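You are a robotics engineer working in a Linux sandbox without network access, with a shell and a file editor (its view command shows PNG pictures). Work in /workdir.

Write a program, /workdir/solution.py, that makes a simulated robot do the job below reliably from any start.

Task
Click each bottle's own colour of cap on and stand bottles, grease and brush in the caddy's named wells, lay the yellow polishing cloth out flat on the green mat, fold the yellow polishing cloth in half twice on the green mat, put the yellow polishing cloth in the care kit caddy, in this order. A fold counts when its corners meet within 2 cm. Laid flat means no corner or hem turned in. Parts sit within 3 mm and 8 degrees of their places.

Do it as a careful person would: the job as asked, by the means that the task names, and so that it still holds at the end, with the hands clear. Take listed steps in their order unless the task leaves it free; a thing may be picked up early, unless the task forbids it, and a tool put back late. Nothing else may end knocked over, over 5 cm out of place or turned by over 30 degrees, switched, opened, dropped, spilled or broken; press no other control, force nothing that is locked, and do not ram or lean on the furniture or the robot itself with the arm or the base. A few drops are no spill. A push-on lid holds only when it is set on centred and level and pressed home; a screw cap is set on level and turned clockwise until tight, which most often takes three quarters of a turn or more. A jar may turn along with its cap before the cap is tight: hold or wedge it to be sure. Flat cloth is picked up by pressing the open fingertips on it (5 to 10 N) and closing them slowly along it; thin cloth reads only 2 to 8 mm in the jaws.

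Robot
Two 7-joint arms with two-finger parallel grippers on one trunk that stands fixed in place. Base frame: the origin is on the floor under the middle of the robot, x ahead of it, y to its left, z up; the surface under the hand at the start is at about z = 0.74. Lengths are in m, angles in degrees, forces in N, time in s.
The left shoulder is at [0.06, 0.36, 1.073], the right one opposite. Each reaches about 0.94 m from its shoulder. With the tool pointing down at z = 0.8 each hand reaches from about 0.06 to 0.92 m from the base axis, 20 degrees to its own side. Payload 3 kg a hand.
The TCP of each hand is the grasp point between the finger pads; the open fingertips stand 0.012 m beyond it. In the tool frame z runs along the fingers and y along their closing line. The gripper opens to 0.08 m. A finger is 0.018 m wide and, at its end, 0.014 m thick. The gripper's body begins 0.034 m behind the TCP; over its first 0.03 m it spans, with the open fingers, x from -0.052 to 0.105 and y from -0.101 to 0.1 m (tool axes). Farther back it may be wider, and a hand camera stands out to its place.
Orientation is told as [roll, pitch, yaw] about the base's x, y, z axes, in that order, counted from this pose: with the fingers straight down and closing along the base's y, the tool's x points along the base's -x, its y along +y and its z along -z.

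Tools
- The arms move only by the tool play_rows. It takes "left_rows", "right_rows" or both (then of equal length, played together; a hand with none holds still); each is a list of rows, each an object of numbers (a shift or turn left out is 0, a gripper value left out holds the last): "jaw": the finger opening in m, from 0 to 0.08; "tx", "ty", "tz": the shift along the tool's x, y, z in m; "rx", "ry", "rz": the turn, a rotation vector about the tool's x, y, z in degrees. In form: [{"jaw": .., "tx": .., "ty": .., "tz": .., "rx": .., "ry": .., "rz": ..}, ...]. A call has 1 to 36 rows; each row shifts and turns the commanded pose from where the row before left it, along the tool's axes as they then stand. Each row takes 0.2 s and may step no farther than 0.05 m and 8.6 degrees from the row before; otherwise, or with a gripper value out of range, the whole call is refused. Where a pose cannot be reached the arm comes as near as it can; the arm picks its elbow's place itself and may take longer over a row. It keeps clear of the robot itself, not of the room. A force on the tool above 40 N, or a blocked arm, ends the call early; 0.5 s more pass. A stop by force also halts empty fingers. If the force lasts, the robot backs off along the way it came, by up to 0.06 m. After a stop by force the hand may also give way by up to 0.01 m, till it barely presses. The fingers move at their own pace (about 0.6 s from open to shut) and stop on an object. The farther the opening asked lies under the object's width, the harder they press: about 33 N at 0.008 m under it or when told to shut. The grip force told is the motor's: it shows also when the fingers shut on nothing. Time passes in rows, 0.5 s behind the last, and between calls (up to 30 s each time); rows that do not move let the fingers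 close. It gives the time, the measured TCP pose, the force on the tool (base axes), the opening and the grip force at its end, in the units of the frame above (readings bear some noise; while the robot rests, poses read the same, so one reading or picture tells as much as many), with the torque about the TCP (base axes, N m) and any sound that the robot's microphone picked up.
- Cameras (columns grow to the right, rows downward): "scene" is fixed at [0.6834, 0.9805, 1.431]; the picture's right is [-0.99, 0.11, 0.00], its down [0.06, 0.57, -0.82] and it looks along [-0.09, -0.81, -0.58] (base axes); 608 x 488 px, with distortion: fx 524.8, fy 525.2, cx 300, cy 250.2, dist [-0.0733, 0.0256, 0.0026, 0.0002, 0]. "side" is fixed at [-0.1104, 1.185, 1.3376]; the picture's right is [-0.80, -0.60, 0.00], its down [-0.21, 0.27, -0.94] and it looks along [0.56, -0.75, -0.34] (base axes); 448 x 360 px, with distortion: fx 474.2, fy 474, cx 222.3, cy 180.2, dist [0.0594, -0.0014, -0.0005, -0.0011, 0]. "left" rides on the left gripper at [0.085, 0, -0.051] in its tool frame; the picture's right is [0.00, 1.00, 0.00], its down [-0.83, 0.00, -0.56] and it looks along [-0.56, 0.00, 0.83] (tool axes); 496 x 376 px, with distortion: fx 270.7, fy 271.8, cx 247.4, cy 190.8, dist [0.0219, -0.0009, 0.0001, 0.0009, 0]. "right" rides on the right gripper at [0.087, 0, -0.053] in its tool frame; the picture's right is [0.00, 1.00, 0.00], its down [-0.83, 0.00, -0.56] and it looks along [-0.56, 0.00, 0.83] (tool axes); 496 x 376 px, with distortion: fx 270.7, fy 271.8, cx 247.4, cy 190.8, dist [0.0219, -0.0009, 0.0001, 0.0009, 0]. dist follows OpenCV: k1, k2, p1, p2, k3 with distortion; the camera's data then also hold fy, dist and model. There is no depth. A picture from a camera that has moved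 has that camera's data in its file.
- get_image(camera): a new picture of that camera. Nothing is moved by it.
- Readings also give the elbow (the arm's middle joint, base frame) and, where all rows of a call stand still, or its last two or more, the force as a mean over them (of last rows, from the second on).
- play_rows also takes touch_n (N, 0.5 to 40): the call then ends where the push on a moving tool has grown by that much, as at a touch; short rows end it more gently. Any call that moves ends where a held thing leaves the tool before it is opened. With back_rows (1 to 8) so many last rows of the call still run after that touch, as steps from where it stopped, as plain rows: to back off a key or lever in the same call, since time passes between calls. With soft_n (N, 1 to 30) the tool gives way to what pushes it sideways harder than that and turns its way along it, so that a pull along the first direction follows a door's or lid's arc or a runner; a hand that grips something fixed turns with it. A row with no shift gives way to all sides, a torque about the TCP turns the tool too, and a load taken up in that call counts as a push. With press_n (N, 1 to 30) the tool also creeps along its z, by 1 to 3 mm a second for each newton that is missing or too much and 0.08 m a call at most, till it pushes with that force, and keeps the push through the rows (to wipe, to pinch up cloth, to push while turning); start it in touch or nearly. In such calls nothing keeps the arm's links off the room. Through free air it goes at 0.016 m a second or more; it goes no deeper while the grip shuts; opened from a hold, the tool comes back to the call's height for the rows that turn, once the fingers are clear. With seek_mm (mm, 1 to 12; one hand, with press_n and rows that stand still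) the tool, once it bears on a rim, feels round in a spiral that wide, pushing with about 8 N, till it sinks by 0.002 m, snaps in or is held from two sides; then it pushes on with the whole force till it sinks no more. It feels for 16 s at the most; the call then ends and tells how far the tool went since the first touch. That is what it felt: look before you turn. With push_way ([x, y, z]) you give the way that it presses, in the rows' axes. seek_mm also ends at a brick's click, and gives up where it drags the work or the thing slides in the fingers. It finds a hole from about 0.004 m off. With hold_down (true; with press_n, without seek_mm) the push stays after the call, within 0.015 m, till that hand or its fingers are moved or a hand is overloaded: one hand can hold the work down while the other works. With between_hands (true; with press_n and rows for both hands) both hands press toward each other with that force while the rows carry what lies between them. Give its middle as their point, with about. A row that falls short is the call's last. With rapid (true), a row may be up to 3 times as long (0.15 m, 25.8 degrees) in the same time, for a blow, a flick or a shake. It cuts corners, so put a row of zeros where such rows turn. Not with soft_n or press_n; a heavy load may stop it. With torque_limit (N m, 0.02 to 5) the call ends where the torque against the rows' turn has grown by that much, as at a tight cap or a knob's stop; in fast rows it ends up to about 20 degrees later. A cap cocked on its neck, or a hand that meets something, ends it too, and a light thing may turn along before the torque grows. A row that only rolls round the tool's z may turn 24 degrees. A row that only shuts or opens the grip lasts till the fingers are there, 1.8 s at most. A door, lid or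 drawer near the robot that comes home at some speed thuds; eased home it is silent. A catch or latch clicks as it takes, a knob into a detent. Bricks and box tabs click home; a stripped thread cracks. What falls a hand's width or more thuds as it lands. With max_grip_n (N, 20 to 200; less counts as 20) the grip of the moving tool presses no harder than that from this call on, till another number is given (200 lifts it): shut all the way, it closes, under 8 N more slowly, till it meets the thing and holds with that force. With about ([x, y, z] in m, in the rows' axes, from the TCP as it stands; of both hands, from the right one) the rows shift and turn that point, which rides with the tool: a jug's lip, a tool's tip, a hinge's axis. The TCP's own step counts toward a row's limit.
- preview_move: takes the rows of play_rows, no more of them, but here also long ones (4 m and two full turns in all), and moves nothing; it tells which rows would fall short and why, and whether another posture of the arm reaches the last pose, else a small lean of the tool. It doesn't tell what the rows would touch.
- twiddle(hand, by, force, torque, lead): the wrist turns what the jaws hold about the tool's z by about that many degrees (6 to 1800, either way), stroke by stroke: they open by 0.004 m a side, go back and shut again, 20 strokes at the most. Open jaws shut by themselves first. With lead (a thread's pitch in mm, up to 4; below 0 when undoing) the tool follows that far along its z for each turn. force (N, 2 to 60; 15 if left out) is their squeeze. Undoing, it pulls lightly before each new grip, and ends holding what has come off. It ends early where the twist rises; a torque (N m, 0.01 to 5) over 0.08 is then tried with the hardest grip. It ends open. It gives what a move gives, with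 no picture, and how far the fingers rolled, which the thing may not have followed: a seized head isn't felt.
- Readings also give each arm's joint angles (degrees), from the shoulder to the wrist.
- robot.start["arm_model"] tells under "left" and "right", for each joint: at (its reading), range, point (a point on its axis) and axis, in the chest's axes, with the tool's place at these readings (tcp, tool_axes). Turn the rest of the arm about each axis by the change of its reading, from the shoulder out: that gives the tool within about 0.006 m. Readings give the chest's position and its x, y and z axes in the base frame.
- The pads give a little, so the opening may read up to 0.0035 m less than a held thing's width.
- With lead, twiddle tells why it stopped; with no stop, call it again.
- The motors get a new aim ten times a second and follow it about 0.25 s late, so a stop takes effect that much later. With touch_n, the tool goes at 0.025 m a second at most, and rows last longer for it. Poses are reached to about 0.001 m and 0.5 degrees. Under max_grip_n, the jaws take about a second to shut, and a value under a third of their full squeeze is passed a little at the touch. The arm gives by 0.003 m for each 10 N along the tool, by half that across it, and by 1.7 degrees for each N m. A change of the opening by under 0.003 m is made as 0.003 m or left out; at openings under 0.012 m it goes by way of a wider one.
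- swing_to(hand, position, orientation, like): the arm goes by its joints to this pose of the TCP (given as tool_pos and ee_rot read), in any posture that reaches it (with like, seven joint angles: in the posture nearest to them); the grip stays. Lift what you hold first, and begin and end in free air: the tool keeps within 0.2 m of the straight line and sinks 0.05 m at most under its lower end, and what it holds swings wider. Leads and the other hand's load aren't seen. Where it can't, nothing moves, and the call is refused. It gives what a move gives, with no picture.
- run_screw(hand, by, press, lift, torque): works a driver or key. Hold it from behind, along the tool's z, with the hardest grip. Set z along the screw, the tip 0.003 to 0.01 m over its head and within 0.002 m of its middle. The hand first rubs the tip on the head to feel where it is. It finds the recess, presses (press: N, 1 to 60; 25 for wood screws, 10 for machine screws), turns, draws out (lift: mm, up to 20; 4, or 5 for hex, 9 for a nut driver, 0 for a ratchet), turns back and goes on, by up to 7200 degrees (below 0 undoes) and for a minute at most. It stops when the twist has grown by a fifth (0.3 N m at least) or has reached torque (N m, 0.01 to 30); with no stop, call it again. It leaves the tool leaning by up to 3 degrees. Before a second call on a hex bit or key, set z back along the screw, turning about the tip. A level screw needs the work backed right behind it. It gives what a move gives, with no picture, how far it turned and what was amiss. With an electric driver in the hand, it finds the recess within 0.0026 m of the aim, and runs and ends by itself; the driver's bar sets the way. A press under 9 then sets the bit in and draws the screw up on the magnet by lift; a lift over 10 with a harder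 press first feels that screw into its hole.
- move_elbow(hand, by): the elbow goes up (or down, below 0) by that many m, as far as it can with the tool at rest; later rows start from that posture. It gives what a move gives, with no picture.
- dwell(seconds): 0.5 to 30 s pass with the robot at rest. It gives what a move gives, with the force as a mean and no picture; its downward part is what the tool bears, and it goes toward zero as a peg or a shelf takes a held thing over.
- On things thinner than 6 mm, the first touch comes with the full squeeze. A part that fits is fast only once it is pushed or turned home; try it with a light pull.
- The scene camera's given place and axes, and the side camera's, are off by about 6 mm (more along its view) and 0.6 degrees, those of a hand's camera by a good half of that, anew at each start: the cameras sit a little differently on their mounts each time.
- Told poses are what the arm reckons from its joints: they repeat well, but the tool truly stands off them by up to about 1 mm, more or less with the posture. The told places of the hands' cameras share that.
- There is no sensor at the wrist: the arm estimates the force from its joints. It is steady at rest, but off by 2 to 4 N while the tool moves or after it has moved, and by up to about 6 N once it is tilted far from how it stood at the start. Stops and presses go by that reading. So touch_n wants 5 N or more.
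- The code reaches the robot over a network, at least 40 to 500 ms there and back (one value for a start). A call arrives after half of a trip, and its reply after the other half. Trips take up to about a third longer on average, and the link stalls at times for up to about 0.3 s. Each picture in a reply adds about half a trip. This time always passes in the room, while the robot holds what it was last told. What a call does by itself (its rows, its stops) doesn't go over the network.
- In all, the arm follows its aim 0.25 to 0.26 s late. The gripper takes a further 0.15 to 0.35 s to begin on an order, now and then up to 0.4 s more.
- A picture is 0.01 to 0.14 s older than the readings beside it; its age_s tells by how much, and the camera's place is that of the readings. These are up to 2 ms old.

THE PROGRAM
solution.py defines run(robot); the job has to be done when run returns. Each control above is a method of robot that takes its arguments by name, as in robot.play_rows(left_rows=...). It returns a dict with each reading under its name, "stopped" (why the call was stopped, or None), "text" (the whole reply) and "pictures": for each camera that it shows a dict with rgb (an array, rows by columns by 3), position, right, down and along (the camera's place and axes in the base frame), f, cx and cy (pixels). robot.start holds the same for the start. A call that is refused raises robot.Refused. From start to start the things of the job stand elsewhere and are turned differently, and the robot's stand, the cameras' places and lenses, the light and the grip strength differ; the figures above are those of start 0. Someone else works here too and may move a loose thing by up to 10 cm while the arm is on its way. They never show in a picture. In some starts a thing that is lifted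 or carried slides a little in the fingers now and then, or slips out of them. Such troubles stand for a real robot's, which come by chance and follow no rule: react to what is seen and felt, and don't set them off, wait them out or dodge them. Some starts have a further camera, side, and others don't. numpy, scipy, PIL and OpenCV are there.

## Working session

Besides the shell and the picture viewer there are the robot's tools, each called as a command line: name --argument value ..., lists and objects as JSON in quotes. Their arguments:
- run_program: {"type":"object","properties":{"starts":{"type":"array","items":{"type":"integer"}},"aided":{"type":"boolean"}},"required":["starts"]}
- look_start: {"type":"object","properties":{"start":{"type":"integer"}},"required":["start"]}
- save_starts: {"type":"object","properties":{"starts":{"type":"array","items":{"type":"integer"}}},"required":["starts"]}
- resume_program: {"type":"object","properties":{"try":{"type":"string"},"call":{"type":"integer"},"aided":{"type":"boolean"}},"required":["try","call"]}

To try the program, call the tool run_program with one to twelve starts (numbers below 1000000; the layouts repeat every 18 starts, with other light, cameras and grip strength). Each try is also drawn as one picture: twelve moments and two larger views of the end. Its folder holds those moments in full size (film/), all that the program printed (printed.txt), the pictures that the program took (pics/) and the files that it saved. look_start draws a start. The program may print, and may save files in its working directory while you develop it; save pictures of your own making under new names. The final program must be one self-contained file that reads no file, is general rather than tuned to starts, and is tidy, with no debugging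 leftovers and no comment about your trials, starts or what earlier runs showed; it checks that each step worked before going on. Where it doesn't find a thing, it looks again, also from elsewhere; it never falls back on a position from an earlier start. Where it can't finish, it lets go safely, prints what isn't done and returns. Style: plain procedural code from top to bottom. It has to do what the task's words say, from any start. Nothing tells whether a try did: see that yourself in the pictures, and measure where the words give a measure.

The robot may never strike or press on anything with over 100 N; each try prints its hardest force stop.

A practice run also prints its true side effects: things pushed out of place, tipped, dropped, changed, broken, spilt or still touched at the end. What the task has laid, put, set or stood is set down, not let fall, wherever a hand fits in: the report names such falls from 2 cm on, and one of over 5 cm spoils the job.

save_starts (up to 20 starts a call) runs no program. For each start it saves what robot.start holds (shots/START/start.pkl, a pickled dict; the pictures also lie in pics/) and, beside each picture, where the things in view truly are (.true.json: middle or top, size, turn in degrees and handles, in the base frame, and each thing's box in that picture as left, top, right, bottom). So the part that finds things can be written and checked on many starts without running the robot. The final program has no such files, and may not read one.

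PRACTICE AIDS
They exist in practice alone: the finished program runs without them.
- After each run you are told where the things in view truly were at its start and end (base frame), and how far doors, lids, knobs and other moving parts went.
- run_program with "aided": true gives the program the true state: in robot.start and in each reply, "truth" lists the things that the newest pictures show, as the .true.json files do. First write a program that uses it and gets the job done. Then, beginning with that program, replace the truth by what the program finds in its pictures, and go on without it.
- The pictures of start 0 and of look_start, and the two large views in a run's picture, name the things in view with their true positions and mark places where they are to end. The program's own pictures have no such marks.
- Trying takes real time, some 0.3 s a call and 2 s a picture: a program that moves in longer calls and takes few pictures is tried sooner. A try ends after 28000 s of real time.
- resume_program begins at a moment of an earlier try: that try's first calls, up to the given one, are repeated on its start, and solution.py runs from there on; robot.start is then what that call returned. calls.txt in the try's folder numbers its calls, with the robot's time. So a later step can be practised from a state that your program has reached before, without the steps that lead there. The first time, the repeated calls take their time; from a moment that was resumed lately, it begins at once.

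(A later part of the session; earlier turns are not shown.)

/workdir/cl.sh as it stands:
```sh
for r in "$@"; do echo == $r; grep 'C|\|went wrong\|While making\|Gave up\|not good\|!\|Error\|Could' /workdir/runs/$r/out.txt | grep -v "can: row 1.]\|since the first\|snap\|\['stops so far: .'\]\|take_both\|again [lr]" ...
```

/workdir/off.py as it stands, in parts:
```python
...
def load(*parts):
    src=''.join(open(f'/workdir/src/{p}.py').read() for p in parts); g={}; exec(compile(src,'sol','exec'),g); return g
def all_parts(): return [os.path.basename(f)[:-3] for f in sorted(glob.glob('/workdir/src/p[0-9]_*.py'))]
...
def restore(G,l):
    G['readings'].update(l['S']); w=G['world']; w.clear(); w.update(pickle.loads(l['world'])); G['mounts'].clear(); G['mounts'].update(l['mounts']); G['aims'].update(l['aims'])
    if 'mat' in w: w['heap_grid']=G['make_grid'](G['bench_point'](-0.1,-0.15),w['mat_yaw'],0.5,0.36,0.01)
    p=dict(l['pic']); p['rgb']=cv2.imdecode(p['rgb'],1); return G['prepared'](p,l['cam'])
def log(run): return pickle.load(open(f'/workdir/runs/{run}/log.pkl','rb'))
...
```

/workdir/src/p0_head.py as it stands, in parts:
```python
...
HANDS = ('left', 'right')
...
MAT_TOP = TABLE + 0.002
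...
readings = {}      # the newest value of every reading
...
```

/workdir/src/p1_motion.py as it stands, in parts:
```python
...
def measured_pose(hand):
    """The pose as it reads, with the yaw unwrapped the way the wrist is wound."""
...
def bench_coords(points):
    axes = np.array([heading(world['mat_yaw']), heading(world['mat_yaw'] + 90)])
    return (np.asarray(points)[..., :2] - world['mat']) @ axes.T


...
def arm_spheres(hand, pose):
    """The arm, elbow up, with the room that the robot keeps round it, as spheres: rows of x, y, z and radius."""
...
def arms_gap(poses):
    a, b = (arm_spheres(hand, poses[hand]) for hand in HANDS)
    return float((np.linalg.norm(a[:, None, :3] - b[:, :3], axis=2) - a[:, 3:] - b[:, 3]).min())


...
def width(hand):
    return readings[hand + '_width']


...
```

```bash
cd /workdir && cat t35.py | head -40; cat off.py | head -40; for r in 22 27 28 23; do echo == $r; W=130 bash cl.sh 069_start$r | grep -E "^(see|lay_by|hem|smooth|fold|stow|A step)" | cut -c1-90 | head -24; done
```

```text
# top-down crops of the cloth at every see_cloth: t35.py RUN[,RUN] [cols] [size]
from off import *
import sys
G=load(*all_parts()); globals().update(G)
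ims=[];tags=[]; S=int(sys.argv[3]) if len(sys.argv)>3 else 220
for run in sys.argv[1].split(','):
    run,*sel=run.split(':'); L=log(run)
    for k,l in enumerate(L):
        if 'see_cloth' not in l['by'] or (sel and not int(sel[0])<=k<int(sel[1])): continue
        v=restore(G,l); cl=find_cloth(v)
        if not cl: continue
        lo,hi=bench_coords(cl['outline']).min(0),bench_coords(cl['outline']).max(0)
        g=make_grid(bench_point(*(lo+hi)/2),world['mat_yaw'],0.185,0.185,0.37/S)[::-1]
        im=np.clip(from_above(v,g,CLOTH_LEVEL,'rgb')[0],0,255).astype(np.uint8).copy(); px=lambda p:tuple(int(x) for x in grid_cells(g,p[:2]))
        for c in cl['corners']:
            if c['quality']>0.3: cv2.putText(im,'%d'%(10*c['quality']),px(c['at']-0.012*c['inward']),0,0.35,(255,255,255),1)
        t=[t for t in (l['truth'] or []) if t['name']=='yellow polishing cloth']
        for j,c in enumerate(t[0]['own_corners'] if t else []):
            p=px(on_level(v,project(v,np.array(c)),CLOTH_LEVEL)[0]); cv2.circle(im,p,3,(255,0,0),1); cv2.putText(im,str(j),(p[0]+3,p[1]+10),0,0.4,(0,0,255),1)
        ims.append(im); tags.append(f"{run[9:]}#{k}")
sheet(ims,int(sys.argv[2]) if len(sys.argv)>2 else 7,tags=tags)
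import pickle,json,glob,numpy as np,cv2,time,os
def load(*parts):
    src=''.join(open(f'/workdir/src/{p}.py').read() for p in parts); g={}; exec(compile(src,'sol','exec'),g); return g
def all_parts(): return [os.path.basename(f)[:-3] for f in sorted(glob.glob('/workdir/src/p[0-9]_*.py'))]
def start_truth(s):
    T={}
    for f in glob.glob(f'/workdir/shots/{s}/pics/*.true.json'):
        d=json.load(open(f)); d=d['things'] if 'things' in d else list(d.values())[0]
        for t in d: T[(t['name'],tuple(t.get('centre',t.get('top'))))]=t
    return list(T.values())
def restore(G,l):
    G['readings'].update(l['S']); w=G['world']; w.clear(); w.update(pickle.loads(l['world'])); G['mounts'].clear(); G['mounts'].update(l['mounts']); G['aims'].update(l['aims'])
    if 'mat' in w: w['heap_grid']=G['make_grid'](G['bench_point'](-0.1,-0.15),w['mat_yaw'],0.5,0.36,0.01)
    p=dict(l['pic']); p['rgb']=cv2.imdecode(p['rgb'],1); return G['prepared'](p,l['cam'])
def log(run): return pickle.load(open(f'/workdir/runs/{run}/log.pkl','rb'))
def sheet(ims,cols,out='/workdir/v/a.png',scale=1.0,tags=None):
    ims=[np.clip(i,0,255).astype(np.uint8) for i in ims]; ims=[np.dstack([i]*3) if i.ndim==2 else i.copy() for i in ims]
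    ims=[cv2.resize(i,None,fx=scale,fy=scale,interpolation=cv2.INTER_AREA) for i in ims]
    h=max(i.shape[0] for i in ims); w=max(i.shape[1] for i in ims); W=np.zeros((h*((len(ims)+cols-1)//cols),w*cols,3),np.uint8)
    for k,i in enumerate(ims):
        if tags: cv2.putText(i,str(tags[k]),(3,13),0,0.45,(255,0,255),1,cv2.LINE_AA)
        W[h*(k//cols):h*(k//cols)+i.shape[0],w*(k%cols):w*(k%cols)+i.shape[1]]=i
    cv2.imwrite(out,W[...,::-1])
== 22
see #32 t246 open 0.27 area 0.28 217x134 hems 
hem P1 R0
lay_by_corner
see #35 t285 open 0.34 area 0.28 228x153 hems 
lay_by_side
see #38 t331 open 0.39 area 0.42 253x235 hems 
hem P1 R1
lay_by_corner
see #42 t371 open 0.75 area 0.78 277x271 hems 
hem P0 R0
lay_by_corner
see #45 t412 open 0.58 area 0.50 237x212 hems 
lay_by_side
A step went wrong: the fingers do not hold the cloth.
see #48 t439 open 0.60 area 0.63 256x253 hems 
hem P1 R2
lay_by_corner
see #51 t478 open 0.71 area 0.61 259x231 hems 
lay_by_side
see #54 t520 open 0.80 area 0.85 276x258 hems 0.5T
hem P1 R1
see #59 t583 open 0.89 area 0.92 278x258 hems 0.4T 11.6F 6.0T 14.0F 11.1F
hem P0 R0
see #64 t647 open 0.90 area 0.93 280x251 hems 0.4T 5.7F 15.0F 6.0T 12.5F 10.1F
== 27
see #32 t241 open 0.27 area 0.27 220x127 hems 
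hem P1 R1
lay_by_corner
see #35 t283 open 0.39 area 0.33 278x146 hems 
lay_by_side
see #38 t334 open 0.42 area 0.45 256x253 hems 
hem P0 R0
lay_by_corner
see #41 t375 open 0.79 area 0.82 290x247 hems 
hem P1 R1
lay_by_corner
see #44 t415 open 0.44 area 0.44 353x152 hems 
hem P0 R0
lay_by_corner
A step went wrong: the fingers do not hold the cloth.
see #47 t448 open 0.45 area 0.46 350x157 hems 
hem P0 R2
lay_by_corner
see #50 t490 open 0.66 area 0.58 248x222 hems 
lay_by_side
see #53 t536 open 0.68 area 0.73 275x240 hems 0.7T
hem P0 R2
see #58 t599 open 0.90 area 0.95 279x253 hems 5.6F 6.6F 0.6T 5.5F 13.4F 6.0T 11.8F 10.1F
hem P1 R1
== 28
A step went wrong: stopped in row 6 (left hand): the held thing left the tool; the command
see #34 t252 open 0.30 area 0.30 222x145 hems 
hem P1 R1
lay_by_corner
see #37 t295 open 0.76 area 0.67 272x224 hems 0.7T
lay_by_side
see #38 t309 open 0.78 area 0.80 272x255 hems 0.6T 4.3F
hem P0 R0
lay_by_corner
A step went wrong: the fingers do not hold the cloth.
see #41 t333 open 0.79 area 0.82 279x247 hems 0.9T 4.2F
hem P1 R1
lay_by_corner
see #44 t373 open 0.45 area 0.45 241x235 hems 
hem P0 R0
lay_by_corner
see #47 t412 open 0.50 area 0.45 247x195 hems 
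lay_by_side
see #50 t453 open 0.51 area 0.54 276x231 hems 2.3T
hem P0 R2
lay_by_corner
A step went wrong: the fingers do not hold the cloth.
see #53 t484 open 0.50 area 0.53 273x229 hems 2.4T
hem P0 R2
== 23
see #32 t253 open 0.26 area 0.27 234x121 hems 
hem P1 R1
lay_by_corner
see #35 t294 open 0.38 area 0.33 286x136 hems 
lay_by_side
see #38 t336 open 0.42 area 0.45 331x196 hems 
hem P0 R0
lay_by_corner
see #41 t377 open 0.70 area 0.73 281x249 hems 
hem P1 R1
lay_by_corner
see #44 t414 open 0.43 area 0.44 333x160 hems 3.6T
hem P0 R0
A step went wrong: the fingers do not hold the cloth.
see #48 t458 open 0.45 area 0.45 331x166 hems 6.9F 3.4T
hem P0 R2
A step went wrong: the fingers do not hold the cloth.
see #52 t496 open 0.45 area 0.45 323x167 hems 4.5T
hem P0 R2
A step went wrong: the fingers do not hold the cloth.
```

```bash
cd /workdir && python3 t35.py 069_start22:32:66,069_start27:32:60,069_start28:34:55,069_start23:32:53 9 190
```

```text
(no output)
```

View /workdir/v/a.png

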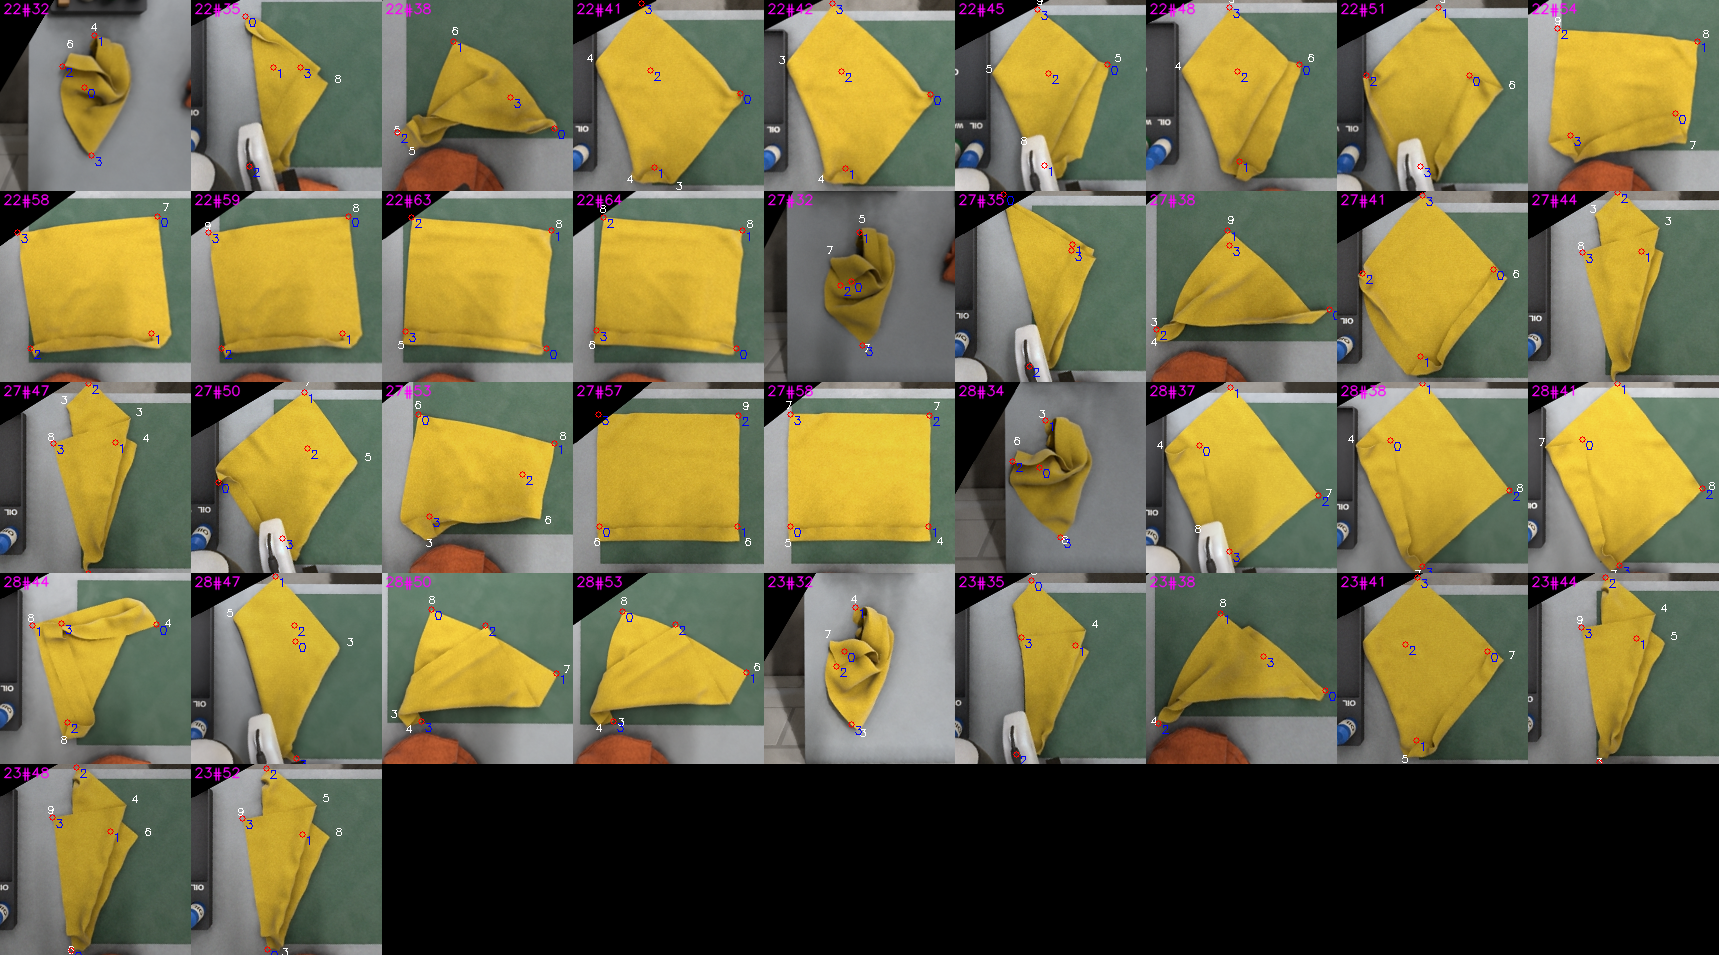

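```bash
cd /workdir && grep -n -A14 "t33[0-9]\|t34[0-9]\|t35[0-9]" runs/069_start25/out.txt | cut -c1-200 | sed -n 1,45p; echo ======; tail -32 runs/069_start31/out.txt | cut -c1-200
```

```text
79:C| see #43 t346 open 0.36 area 0.36 352x145 hems 3.0F
80-C| hem P0 R1
81-C| lay_by_corner
82-  ! 351.8 ['left hand out of reach, approached as far as the arm can: row 1']
83-  C| again right #44 moved [ 2. -2.] true []
84-  C| pinch #45 r w2.5 c2[-37, -10, 18]
85-  ! 369.2 ['left hand out of reach, approached as far as the arm can: row 1']
86-  ! 377.1 ['right hand out of reach, approached as far as the arm can: row 32 (row 32: the arm would meet the other arm; short by 0.006 m and 7.0 degrees)']
87-A step went wrong: an arm fell short.
88-recover () t 377.1 #46
89-  ! 378.2 ['right hand out of reach, approached as far as the arm can: row 2 (row 2: the arm would meet the other arm; short by 0.003 m and 3.0 degrees)']
90-While making things safe: an arm fell short.
91-recover () t 381.0 #46
92-  ! 382.8 ['right hand out of reach, approached as far as the arm can: row 5 (row 5: the arm would meet the other arm; short by 0.005 m and 3.0 degrees)']
93-While making things safe: an arm fell short.
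======
C| sweep span 0.221 base [-0.07  0.04] way 0 line -90 L[0 0] R[180   0] gap 0.071
C| see #64 t595 open 0.92 area 0.96 278x273 hems 7.2F 1.6T 3.4T 16.1F 6.0T 8.2T 12.2F
C| hem P0 R1
C| again left #65 moved [-3.  2.] true [[-1.0, -0.0, -1.0]]
C| again right #66 moved [-1.  1.] true [[0.0, -0.0, 1.0]]
C| pinch #67 l w2.4 c1[9, -3, 26] r w2.4 c0[10, 1, 26]
C| sweep span 0.254 base [-0.07  0.02] way 0 line -90 L[0 0] R[180   0] gap 0.104
C| see #68 t650 open 0.89 area 0.93 280x251 hems 5.7F 0.5T 5.6F 14.5F 6.0T 12.6F 10.1F
C| hem P1 R1
C| again left #69 moved [-3.  3.] true [[0.0, -1.0, -1.0]]
C| again right #70 moved [ 2. -1.] true [[-0.0, -0.0, 4.0]]
C| pinch #71 l w1.8 c2[7, -12, 14] r w0.0 c3[9, 11, 13]
A step went wrong: the fingers do not hold the cloth.
recover () t 674.5 #72
While making things safe: the hand has no way to lay the cloth.
recover () t 684.0 #72
While making things safe: the hand has no way to lay the cloth.
recover () t 687.3 #72
While making things safe: the hand has no way to lay the cloth.
C| see #72 t694 open 0.63 area 0.74 329x241 hems 
C| lay_by_side
  C| pinch #74 l w37.8 
A step went wrong: the cloth is not where it was seen.
recover () t 702.7 #75
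! 725.6 ['right hand out of reach, approached as far as the arm can: row 1']
A step went wrong: the cloth is not to be seen.
recover () t 754.5 #88
recover () t 754.5 #88
Gave up, as the same step went wrong too often. Not done: lay the cloth flat and fold it; fold the cloth again; put the cloth in the caddy.
{'left': array([ 1.17564581,  0.51770822, -0.20808589,  0.14439745,  0.03318489,
        0.02920187]), 'right': array([ 3.56179381, -2.25894724,  8.56256307,  0.14586026, -0.18507436,
        0.23420609])}
```

```bash
cd /workdir && cat > t48.py <<'E'
# calls in a time span: t48.py RUN t0 t1
from off import *
import sys
G=load(*all_parts()); globals().update(G)
L=log(sys.argv[1]); restore(G,L[-1]); C=pickle.load(open(f'runs/{sys.argv[1]}/calls.pkl','rb'))
for c in C:
    S=c['S']
    if float(sys.argv[2])<=S['t']<=float(sys.argv[3]):
        readings.update(S); P={h:measured_pose(h) for h in HANDS}
        print('%.0f'%S['t'],'>'.join(c['by'][-4:-1]),*['%s%s w%.1f'%(h[0].upper(),np.r_[1000*bench_coords(P[h]),1000*(P[h][2]-MAT_TOP),P[h][3:]].round().astype(int).tolist(),1000*width(h)) for h in HANDS],'gap %d'%(1000*arms_gap(P)),(S['stopped'] or '')[:60])
E
python3 t48.py 069_start25 350 392
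```

```text
351 make_way>park>move L[-228, 443, 359, 45, 0, 0] w80.0 R[-767, -334, 358, 0, 0, 0] w17.6 gap 425 
352 travel>make_way>park L[-228, 443, 359, 45, 0, 0] w80.0 R[-767, -334, 358, 0, 0, 0] w17.6 gap 425 
356 pinch>travel>move L[-228, 443, 359, 45, 0, 0] w80.0 R[-299, 100, 108, 67, 0, 0] w37.8 gap 170 
357 pinch>pinch>move L[-228, 443, 359, 45, 0, 0] w80.0 R[-300, 100, 111, 67, 0, 0] w37.8 gap 171 
358 lay_by_corner>pinch>pinch L[-228, 443, 359, 45, 0, 0] w80.0 R[-298, 97, 51, 67, 0, 0] w37.8 gap 190 
360 lay_by_corner>pinch>pinch L[-228, 443, 359, 45, 0, 0] w80.0 R[-297, 98, 22, 67, 0, 0] w37.8 gap 202 
365 g>lay_by_corner>pinch L[-228, 443, 359, 45, 0, 0] w80.0 R[-296, 96, 14, 67, 0, 0] w2.5 gap 206 
366 lay_by_corner>pinch>pinch L[-228, 443, 359, 45, 0, 0] w80.0 R[-298, 97, 38, 67, 0, 0] w2.5 gap 195 
368 make_way>park>move L[-199, 635, 357, 75, 0, 0] w80.0 R[-298, 98, 39, 67, -1, 0] w2.5 gap 222 
369 drag_by_one>make_way>park L[-199, 634, 358, 75, 0, 0] w80.0 R[-298, 98, 39, 67, -1, 0] w2.5 gap 222 
377 lay_by_corner>drag_by_one>move L[-199, 634, 358, 75, 0, 0] w80.0 R[-318, 182, 432, 177, 5, 10] w2.3 gap 129 
378 put_cloth_down>drag_by_one>move L[-199, 634, 357, 75, 0, 0] w80.0 R[-319, 185, 458, 180, 6, 12] w2.3 gap 126 
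380 make_safe>back_off>move L[-177, 656, 397, 75, 0, 0] w80.0 R[-319, 184, 458, 180, 6, 12] w2.3 gap 130 
381 make_safe>back_off>move L[-177, 655, 397, 75, 0, 0] w80.0 R[-340, 163, 498, 180, 6, 12] w2.3 gap 142 
383 put_cloth_down>drag_by_one>move L[-177, 655, 397, 75, 0, 0] w80.0 R[-335, 184, 446, 196, 3, 7] w2.3 gap 127 
384 make_safe>back_off>move L[-156, 677, 438, 75, 0, 0] w80.0 R[-335, 184, 446, 196, 3, 7] w2.3 gap 131 
386 make_safe>back_off>move L[-156, 677, 437, 75, 0, 0] w80.0 R[-356, 163, 486, 196, 3, 7] w2.3 gap 143 
387 put_cloth_down>drag_by_one>move L[-156, 677, 437, 75, 0, 0] w80.0 R[-342, 187, 443, 208, 2, 6] w2.3 gap 127 
389 make_safe>back_off>move L[-134, 699, 477, 75, 0, 0] w80.0 R[-342, 187, 443, 208, 2, 6] w2.3 gap 133 
390 make_safe>back_off>move L[-135, 699, 477, 75, 0, 0] w80.0 R[-364, 165, 483, 208, 2, 6] w2.3 gap 147 
391 see_cloth>look_at>travel L[-134, 698, 477, 75, 0, 0] w80.0 R[-364, 165, 483, 208, 2, 6] w2.3 gap 147 
```

```bash
cd /workdir && cat >> t48.py <<'E'
        if len(sys.argv)>4: print('     ',*['%s el%s mod%s j%s'%(h[0].upper(),np.r_[1000*bench_coords(S[h+'_elbow']),1000*(S[h+'_elbow'][2]-MAT_TOP)].round().astype(int).tolist(),np.r_[1000*bench_coords(arm_spheres(h,P[h])[3,:3]),1000*(arm_spheres(h,P[h])[3,2]-MAT_TOP)].round().astype(int).tolist(),np.round(S[h+'_joint angles']).astype(int).tolist()) for h in HANDS])
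E
python3 t48.py 069_start25 365 379 1; python3 t48.py 069_start25 470 483 1; python3 t48.py 069_start31 672 686; python3 - <<'E'
import pickle
s=pickle.load(open('/workdir/shots/25/start.pkl','rb'))
print(s['arm_model']['left']['range'], s['arm_model']['right']['range'])
E
```

```text
366 lay_by_corner>pinch>pinch L[-228, 443, 359, 45, 0, 0] w80.0 R[-298, 97, 38, 67, 0, 0] w2.5 gap 195 
      L el[-697, 341, 590] mod[-707, 445, 603] j[112, 51, -161, 155, 15, 75, -15] R el[-716, -70, 396] mod[-729, 3, 418] j[36, 66, 34, 66, -37, 58, 6]
368 make_way>park>move L[-199, 635, 357, 75, 0, 0] w80.0 R[-298, 98, 39, 67, -1, 0] w2.5 gap 222 
      L el[-524, 287, 617] mod[-607, 397, 644] j[62, 39, -143, 144, 24, 71, -21] R el[-715, -69, 394] mod[-728, 2, 416] j[36, 67, 34, 66, -37, 58, 6]
369 drag_by_one>make_way>park L[-199, 634, 358, 75, 0, 0] w80.0 R[-298, 98, 39, 67, -1, 0] w2.5 gap 222 
      L el[-556, 322, 632] mod[-608, 397, 644] j[75, 35, -154, 144, 16, 68, -14] R el[-716, -70, 394] mod[-728, 2, 417] j[36, 66, 34, 66, -37, 58, 6]
377 lay_by_corner>drag_by_one>move L[-199, 634, 358, 75, 0, 0] w80.0 R[-318, 182, 432, 177, 5, 10] w2.3 gap 129 
      L el[-556, 322, 632] mod[-608, 397, 644] j[75, 35, -154, 144, 16, 68, -14] R el[-742, -58, 473] mod[-800, 16, 542] j[30, 64, 94, 52, -76, 99, -92]
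378 put_cloth_down>drag_by_one>move L[-199, 634, 357, 75, 0, 0] w80.0 R[-319, 185, 458, 180, 6, 12] w2.3 gap 126 
      L el[-556, 322, 632] mod[-608, 397, 644] j[75, 35, -154, 144, 16, 68, -14] R el[-744, -53, 476] mod[-804, 16, 546] j[31, 65, 99, 50, -80, 100, -95]
471 g>lay_by_corner>pinch L[-227, 443, 358, 45, 0, 0] w80.0 R[-231, 65, 15, 208, 11, 6] w10.3 gap 219 
      L el[-696, 343, 592] mod[-705, 445, 604] j[112, 51, -161, 155, 16, 74, -15] R el[-728, 45, 329] mod[-715, -6, 349] j[-107, -78, 144, 50, 38, 49, -164]
472 lay_by_corner>pinch>pinch L[-227, 443, 358, 45, 0, 0] w80.0 R[-231, 66, 15, 208, 11, 6] w8.2 gap 219 
      L el[-695, 342, 592] mod[-705, 445, 604] j[112, 51, -161, 155, 16, 74, -15] R el[-728, 44, 328] mod[-715, -6, 348] j[-107, -79, 144, 50, 38, 50, -164]
473 lay_by_corner>pinch>pinch L[-227, 443, 358, 45, 0, 0] w80.0 R[-232, 65, 39, 208, 11, 6] w4.2 gap 209 
      L el[-695, 342, 592] mod[-705, 445, 604] j[112, 51, -161, 155, 16, 74, -15] R el[-731, 50, 348] mod[-717, -7, 370] j[-106, -75, 143, 54, 38, 50, -165]
475 make_way>park>move L[-199, 634, 358, 75, 0, 0] w80.0 R[-232, 65, 39, 208, 11, 6] w4.2 gap 243 
      L el[-525, 288, 617] mod[-607, 397, 644] j[62, 39, -144, 144, 24, 71, -21] R el[-731, 50, 349] mod[-717, -7, 371] j[-106, -75, 143, 54, 38, 50, -165]
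476 drag_by_one>make_way>park L[-198, 634, 358, 75, 0, 0] w80.0 R[-232, 66, 39, 208, 11, 6] w4.2 gap 243 
      L el[-556, 323, 633] mod[-607, 398, 644] j[75, 35, -154, 144, 16, 68, -14] R el[-731, 50, 349] mod[-717, -6, 371] j[-106, -75, 143, 54, 38, 50, -165]
481 lay_by_corner>drag_by_one>move L[-198, 634, 358, 75, 0, 0] w80.0 R[-275, 139, 441, 216, 10, 15] w4.2 gap 168 
      L el[-556, 323, 633] mod[-607, 398, 644] j[75, 35, -154, 144, 16, 68, -14] R el[-798, 33, 533] mod[-792, 2, 537] j[-104, -38, 152, 55, 18, 71, -163]
482 put_cloth_down>drag_by_one>move L[-198, 634, 358, 75, 0, 0] w80.0 R[-277, 140, 459, 216, 9, 16] w4.2 gap 168 
      L el[-556, 323, 633] mod[-607, 397, 644] j[75, 35, -154, 144, 16, 68, -14] R el[-794, 30, 529] mod[-789, 2, 534] j[-105, -39, 153, 51, 19, 74, -163]
674 lay_by_hem>lay_by_hem>pinch L[-146, 166, 14, -95, 0, 0] w1.8 R[-169, -87, 13, 85, 1, 0] w0.0 gap 105 
677 put_cloth_down>release>release L[-146, 166, 14, -95, 0, 0] w1.8 R[-169, -87, 13, 85, 0, 0] w17.8 gap 105 
681 put_cloth_down>release>release L[-146, 166, 14, -95, 0, 0] w1.8 R[-169, -88, 155, 85, 0, 0] w17.8 gap 119 
682 make_safe>back_off>move L[-147, 197, 49, -95, 0, 0] w1.8 R[-169, -88, 155, 85, 0, 0] w17.8 gap 140 
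684 make_safe>back_off>move L[-147, 197, 49, -95, 0, 0] w1.8 R[-170, -118, 198, 85, 0, 0] w17.8 gap 179 
686 make_safe>back_off>move L[-147, 227, 89, -95, 0, 0] w1.8 R[-170, -118, 198, 85, 0, 0] w17.8 gap 200 
[[-164.0, 164.0], [-99.0, 99.0], [-164.0, 164.0], [6.0, 174.0], [-164.0, 164.0], [-33.0, 179.0], [-209.0, 119.0]] [[-164.0, 164.0], [-99.0, 99.0], [-164.0, 164.0], [6.0, 174.0], [-164.0, 164.0], [-33.0, 179.0], [-209.0, 119.0]]
```

```bash
cd /workdir && cat t36.py; grep -h "meet the" runs/0[3-6]*/out.txt | cut -c1-170 | head -20; grep -l "meet the" runs/0*/out.txt
```

```text
from off import *
import sys
G=load(*all_parts()); globals().update(G)
for run in sys.argv[1:]:
    L=log(run); restore(G,L[-1]); C=pickle.load(open(f'runs/{run}/calls.pkl','rb')); n=0; last=-99
    for i,c in enumerate(C):
        S=c['S']; readings.update(S)
        bad=S['stopped'] and 'as much' not in S['stopped'] or 'out of reach' in S['text'] or 'leant' in S['text'] or max(miss(h,c['aims'][h]) for h in HANDS)>0.012 and not S['stopped'] and 'press_n' not in c['a']
        if bad and S['t']>last+15:
            last=S['t']; P={h:measured_pose(h) for h in HANDS}
            print(run[4:],S['t'],[b for b in c['by'] if b not in('move','move_hands','g','call')][-3:],c['a'],'gap %.3f'%arms_gap(P),[l[:110] for l in S['text'].split('\n') if 'reach' in l or 'leant' in l][:1])
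            for h in HANDS:
                if miss(h,c['aims'][h])>0.004 or 'leant' in S['text'] or 'other arm' in S['text']: print('    ',h[0],bench_coords(P[h]).round(2),P[h][2:].round(2),'miss %.3f'%miss(h,c['aims'][h]),np.round(S[h+'_joint angles']).astype(int),'elbow off',(np.array(S[h+'_elbow'])-arm_spheres(h,P[h])[3,:3]).round(2))
! 877.6 ['right hand out of reach, approached as far as the arm can: row 5 (row 5: the arm would meet the other arm; short by 0.018 m and 0.0 degrees)']
! 901.5 ['right hand out of reach, approached as far as the arm can: row 2 (row 2: the arm would meet the other arm; short by 0.006 m and 0.0 degrees)']
! 902.5 ['right hand out of reach, approached as far as the arm can: row 1 (row 1: the arm would meet the other arm; short by 0.006 m and 0.0 degrees)']
! 903.4 ['right hand out of reach, approached as far as the arm can: row 1 (row 1: the arm would meet the other arm; short by 0.006 m and 0.0 degrees)']
! 897.1 ['right hand out of reach, approached as far as the arm can: row 1 (row 1: the arm would meet the other arm; short by 0.022 m and 0.0 degrees)']
! 899.0 ['right hand out of reach, approached as far as the arm can: row 1 (row 1: the arm would meet the other arm; short by 0.024 m and 0.0 degrees)']
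! 901.0 ['right hand out of reach, approached as far as the arm can: row 1 (row 1: the arm would meet the other arm; short by 0.024 m and 0.0 degrees)']
! 891.8 ['right hand out of reach, approached as far as the arm can: row 1 (row 1: the arm would meet the other arm; short by 0.012 m and 0.0 degrees)']
  ! 264.0 ['left hand out of reach, approached as far as the arm can: row 1 (row 1: the arm would meet the other arm; short by 0.008 m and 0.0 degrees)']
! 298.6 ['left hand out of reach, approached as far as the arm can: row 1 (row 1: the arm would meet the other arm; short by 0.005 m and 0.0 degrees)', 'stops so far: 1']
! 299.4 ['left hand out of reach, approached as far as the arm can: row 1 (row 1: the arm would meet the other arm; short by 0.03 m and 0.0 degrees)', 'stops so far: 1']
! 300.3 ['left hand out of reach, approached as far as the arm can: row 1 (row 1: the arm would meet the other arm; short by 0.03 m and 0.0 degrees)', 'stops so far: 1']
! 301.1 ['left hand out of reach, approached as far as the arm can: row 1 (row 1: the arm would meet the other arm; short by 0.03 m and 0.0 degrees)', 'stops so far: 1']
! 301.9 ['left hand out of reach, approached as far as the arm can: row 1 (row 1: the arm would meet the other arm; short by 0.03 m and 0.0 degrees)', 'stops so far: 1']
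! 537.5 ["left hand out of reach, approached as far as the arm can: row 4 (row 4: the arm would meet the robot's body; short by 0.005 m and 0.0 degrees)"]
  ! 377.1 ['right hand out of reach, approached as far as the arm can: row 32 (row 32: the arm would meet the other arm; short by 0.006 m and 7.0 degrees)']
  ! 378.2 ['right hand out of reach, approached as far as the arm can: row 2 (row 2: the arm would meet the other arm; short by 0.003 m and 3.0 degrees)']
  ! 382.8 ['right hand out of reach, approached as far as the arm can: row 5 (row 5: the arm would meet the other arm; short by 0.005 m and 3.0 degrees)']
  ! 387.2 ['right hand out of reach, approached as far as the arm can: row 4 (row 4: the arm would meet the other arm; short by 0.006 m and 2.0 degrees)']
! 395.1 ['left hand out of reach, approached as far as the arm can: row 15 (row 15: the arm would meet the other arm; short by 0.008 m and 2.0 degrees)']
runs/013_start13/out.txt
runs/016_start1/out.txt
runs/031_start1/out.txt
runs/038_start1/out.txt
runs/039_start1/out.txt
runs/040_start1/out.txt
runs/050_start8/out.txt
runs/068_start19/out.txt
runs/069_start25/out.txt
```

```bash
cd /workdir && for f in runs/0*/out.txt; do if grep -q "left the tool\|has slipped" $f; then echo "$f: $(grep -B3 'left the tool\|has slipped' $f | grep -E '^ *(pick|into_well|C\| (pinch|lay|fold|stow)|set_down|A step)' | cut -c1-70 | tr -s ' ' | tr '\n' ';' | cut -c1-260)"; fi; done; echo; for f in runs/0*/out.txt; do n=$(grep -c "^ *pick " $f); if [ $n -ge 1 ]; then echo -n "$(echo $f | cut -d/ -f2 | sed 's/_start/:/')=$n "; fi; done
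```

```text
runs/012_start16/out.txt:  set_down (right,(left,right)) t 327.0 #36;
runs/013_start4/out.txt:  pick (right,grease) t 126.9 #14; set_down (right,(right)) t 137.5 #15;
runs/030_start1/out.txt: 
runs/050_start2/out.txt:  C| pinch #37 l w2.1 c1[2, 17, 14] r w3.3 c2[-33, 9, 15];
runs/054_start24/out.txt: C| pinch #77 l w2.3 c0[11, 1, 3] r w1.9 c3[-5, 17, 22];A step went wrong: stopped in row 16 (right hand): the held thing left;
runs/054_start26/out.txt: C| lay_by_corner; C| pinch #47 r w1.5 c3[9, 0, 12];A step went wrong: stopped in row 12 (right hand): the held thing left;
runs/054_start28/out.txt: C| pinch #79 l w2.3 c3[3, 0, 6] r w1.5 c2[12, 0, 11];A step went wrong: stopped in row 15 (right hand): the held thing left;
runs/069_start19/out.txt:  into_well (left,brush) t 106.8 #15;A step went wrong: stopped in row 9 (left hand): the held thing left t;
runs/069_start20/out.txt: C| pinch #62 l w2.3 c3[9, -9, 24] r w2.7 c0[0, 9, 26];A step went wrong: stopped in row 15 (left hand): the held thing left ;
runs/069_start27/out.txt: C| pinch #61 l w2.2 c2[12, -1, 12] r w1.9 c3[-2, 4, 31];A step went wrong: stopped in row 2 (right hand): the held thing left ;
runs/069_start28/out.txt:  into_well (left,brush) t 124.5 #15;A step went wrong: stopped in row 6 (left hand): the held thing left t;

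012:13=6 012:16=9 012:7=2 012:8=22 013:1=5 013:13=6 013:16=8 013:4=4 013:7=6 013:8=6 014:0=6 014:1=6 014:13=4 014:2=7 014:3=7 014:4=6 014:5=6 014:8=7 050:0=3 050:13=6 050:2=7 050:4=6 050:5=2 050:7=6 050:8=8 050:9=6 054:18=6 054:19=7 054:20=7 054:21=9 054:22=7 054:23=7 054:24=6 054:25=6 054:26=7 054:27=7 054:28=6 054:31=7 069:18=7 069:19=5 069:20=7 069:21=8 069:22=7 069:23=7 069:24=6 069:25=6 069:26=7 069:27=6 069:28=7 069:31=6 
```

```bash
cd /workdir && python3 t48.py 069_start19 101 114; echo; python3 t48.py 069_start28 119 134; grep -A14 "into_well (left,brush)" runs/069_start28/out.txt | cut -c1-220 | head -24; grep -B3 -A3 "left the tool\|has slipped" runs/012_start16/out.txt runs/013_start4/out.txt | cut -c1-200; ls runs/069_start28 runs/069_start19; grep -i -h "brush" runs/069_start19/*.txt | grep -v "^ \|^[a-z_]* (" | head
```

```text
101 stand_in_well>g>pick L[-269, 55, 139, 30, 0, 0] w36.3 R[-650, -259, 358, 15, 0, 0] w79.9 gap 311 
103 lower>come_over>move L[-269, 54, 52, 30, 0, 0] w36.3 R[-650, -259, 358, 15, 0, 0] w79.9 gap 326 
104 g>lower>move L[-269, 54, 33, 31, 0, 0] w36.3 R[-650, -259, 358, 15, 0, 0] w79.9 gap 332 
106 stand_in_well>g>pick L[-269, 54, 33, 31, 0, 0] w19.2 R[-650, -259, 358, 15, 0, 0] w79.9 gap 332 
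107 g>pick>move L[-269, 55, 62, 30, 0, 0] w18.9 R[-650, -259, 358, 15, 0, 0] w79.9 gap 324 
109 hover>travel>move L[-359, -5, 218, -1, 0, 0] w0.0 R[-650, -260, 358, 15, 0, 0] w79.9 gap 202 stopped in row 9 (left hand): the held thing left the tool; 
110 make_safe>g>recover L[-359, -5, 218, -1, 0, 0] w0.0 R[-649, -259, 359, 15, 0, 0] w79.9 gap 203 
112 look_at>travel>move L[-289, 12, 298, -22, -19, 8] w79.9 R[-650, -259, 359, 15, 0, 0] w79.9 gap 237 

120 lower>come_over>move L[-362, -162, 57, 49, 0, 0] w36.5 R[-716, -234, 360, 0, 0, 0] w30.0 gap 208 
122 g>lower>move L[-361, -162, 37, 49, 0, 0] w36.5 R[-716, -234, 360, 0, 0, 0] w30.0 gap 213 
124 stand_in_well>g>pick L[-361, -162, 37, 49, 0, 0] w19.4 R[-716, -234, 360, 0, 0, 0] w30.0 gap 213 
124 g>pick>move L[-362, -162, 67, 49, 0, 0] w19.4 R[-716, -234, 359, 0, 0, 0] w30.0 gap 205 
126 hover>travel>move L[-378, -151, 217, 36, 0, 0] w0.0 R[-716, -234, 360, 0, 0, 0] w30.0 gap 171 stopped in row 6 (left hand): the held thing left the tool; 
128 make_safe>g>recover L[-378, -152, 218, 36, 0, 0] w0.0 R[-716, -234, 360, 0, 0, 0] w30.0 gap 172 
130 look_at>travel>move L[-287, 3, 298, -26, -18, 9] w80.2 R[-715, -234, 360, 0, 0, 0] w30.0 gap 272 
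134 make_way>park>move L[-209, 274, 359, 0, 0, 0] w80.2 R[-716, -234, 359, 0, 0, 0] w30.0 gap 493 
  into_well (left,brush) t 124.5 #15
    ! 126.5 ['heard: thud', 'stopped in row 6 (left hand): the held thing left the tool; the commanded pose is now the measured one']
A step went wrong: stopped in row 6 (left hand): the held thing left the tool; the commanded pose is now the measured one.
recover () t 126.5 #15
search (caddy,oil,wash,brush,grease) t 127.5 #15
  note_things (dict) -> (grease,caddy,oil,wash,brush) t 130.5 #16
  note_things (dict) -> (oil,wash,brush) t 136.6 #17
stand_in_well (brush) t 136.6 #17
  pick (left,brush) t 136.6 #17
    note_things (dict,brush) -> (caddy,brush,oil) t 144.0 #18
    lower (left,[0.6371, -0.0556, 0.779, 44.303, 0.0, 0.0],0.0195,0.0000,7) -> 0.0003 t 149.4 #18
  into_well (left,brush) t 152.0 #18
    note_things (dict,caddy) -> (caddy,wash) t 156.2 #19
    note_things (dict) -> (caddy) t 158.9 #20
   -> True
  note_things (dict) -> (caddy) t 167.5 #21
stand_in_well (grease) t 167.5 #21
  pick (right,grease) t 167.5 #21
    note_things (dict,grease) -> (grease) t 176.0 #22
    lower (right,[0.536, 0.1416, 0.7745, 45.0, 0.0, 0.0],0.0215,0.0000,7) -> 0.0000 t 181.4 #22
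  into_well (right,grease) t 184.3 #22
    note_things (dict,caddy) -> (caddy) t 187.7 #23
    note_things (dict) -> (caddy) t 191.0 #24
   -> True
runs/012_start16/out.txt-      ! 325.9 ['stops so far: 1, the hardest at 40 N']
runs/012_start16/out.txt-      ! 327.0 ['stops so far: 1, the hardest at 40 N']
runs/012_start16/out.txt-    set_down (right,(left,right)) t 327.0 #36
runs/012_start16/out.txt:      ! 328.7 ['stops so far: 1, the hardest at 40 N', 'stopped in row 4 (right hand): the held thing left the tool; the commanded pose is now the measured one']
runs/012_start16/out.txt:Trying again: stopped in row 4 (right hand): the held thing left the tool; the commanded pose is now the measured one.
runs/012_start16/out.txt-recover () t 328.7 #36
runs/012_start16/out.txt-search (caddy,oil,wash,brush,grease) t 328.7 #36
runs/012_start16/out.txt-  ! 334.0 ['stops so far: 1, the hardest at 40 N']
--
runs/013_start4/out.txt-  pick (right,grease) t 126.9 #14
runs/013_start4/out.txt-    note_things (dict,grease) -> (wash,grease) t 129.3 #15
runs/013_start4/out.txt-    lower (right,[0.65, 0.064, 0.778, -35.0, 0.0, -0.0],0.0180,0.0000,7) -> -0.0002 t 134.4 #15
runs/013_start4/out.txt:    ! 137.5 ['stopped in row 2 (right hand): the held thing left the tool; the commanded pose is now the measured one']
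runs/013_start4/out.txt:Trying again: stopped in row 2 (right hand): the held thing left the tool; the commanded pose is now the measured one.
runs/013_start4/out.txt-recover () t 137.5 #15
runs/013_start4/out.txt-  set_down (right,(right)) t 137.5 #15
runs/013_start4/out.txt:Trying again: the grease has slipped.
runs/013_start4/out.txt-Traceback (most recent call last):
runs/013_start4/out.txt-  File "solution.py", line 1094, in run
runs/013_start4/out.txt-    try: _run(r)
runs/069_start19:
calls.pkl
calls.txt
film
film.png
log.pkl
out.txt
pics
printed.txt
solution.py

runs/069_start28:
calls.pkl
calls.txt
film
film.png
log.pkl
out.txt
pics
printed.txt
solution.py
A step went wrong: the brush is not in the fingers.
A step went wrong: the brush is not in the fingers.
Gave up, as the same step went wrong too often. Not done: stand the brush in its well; stand the grease in its well; stand the wash in its well; stand the oil in its well; lay the cloth flat and fold it; fold the cloth again; put the cloth in the caddy.
```

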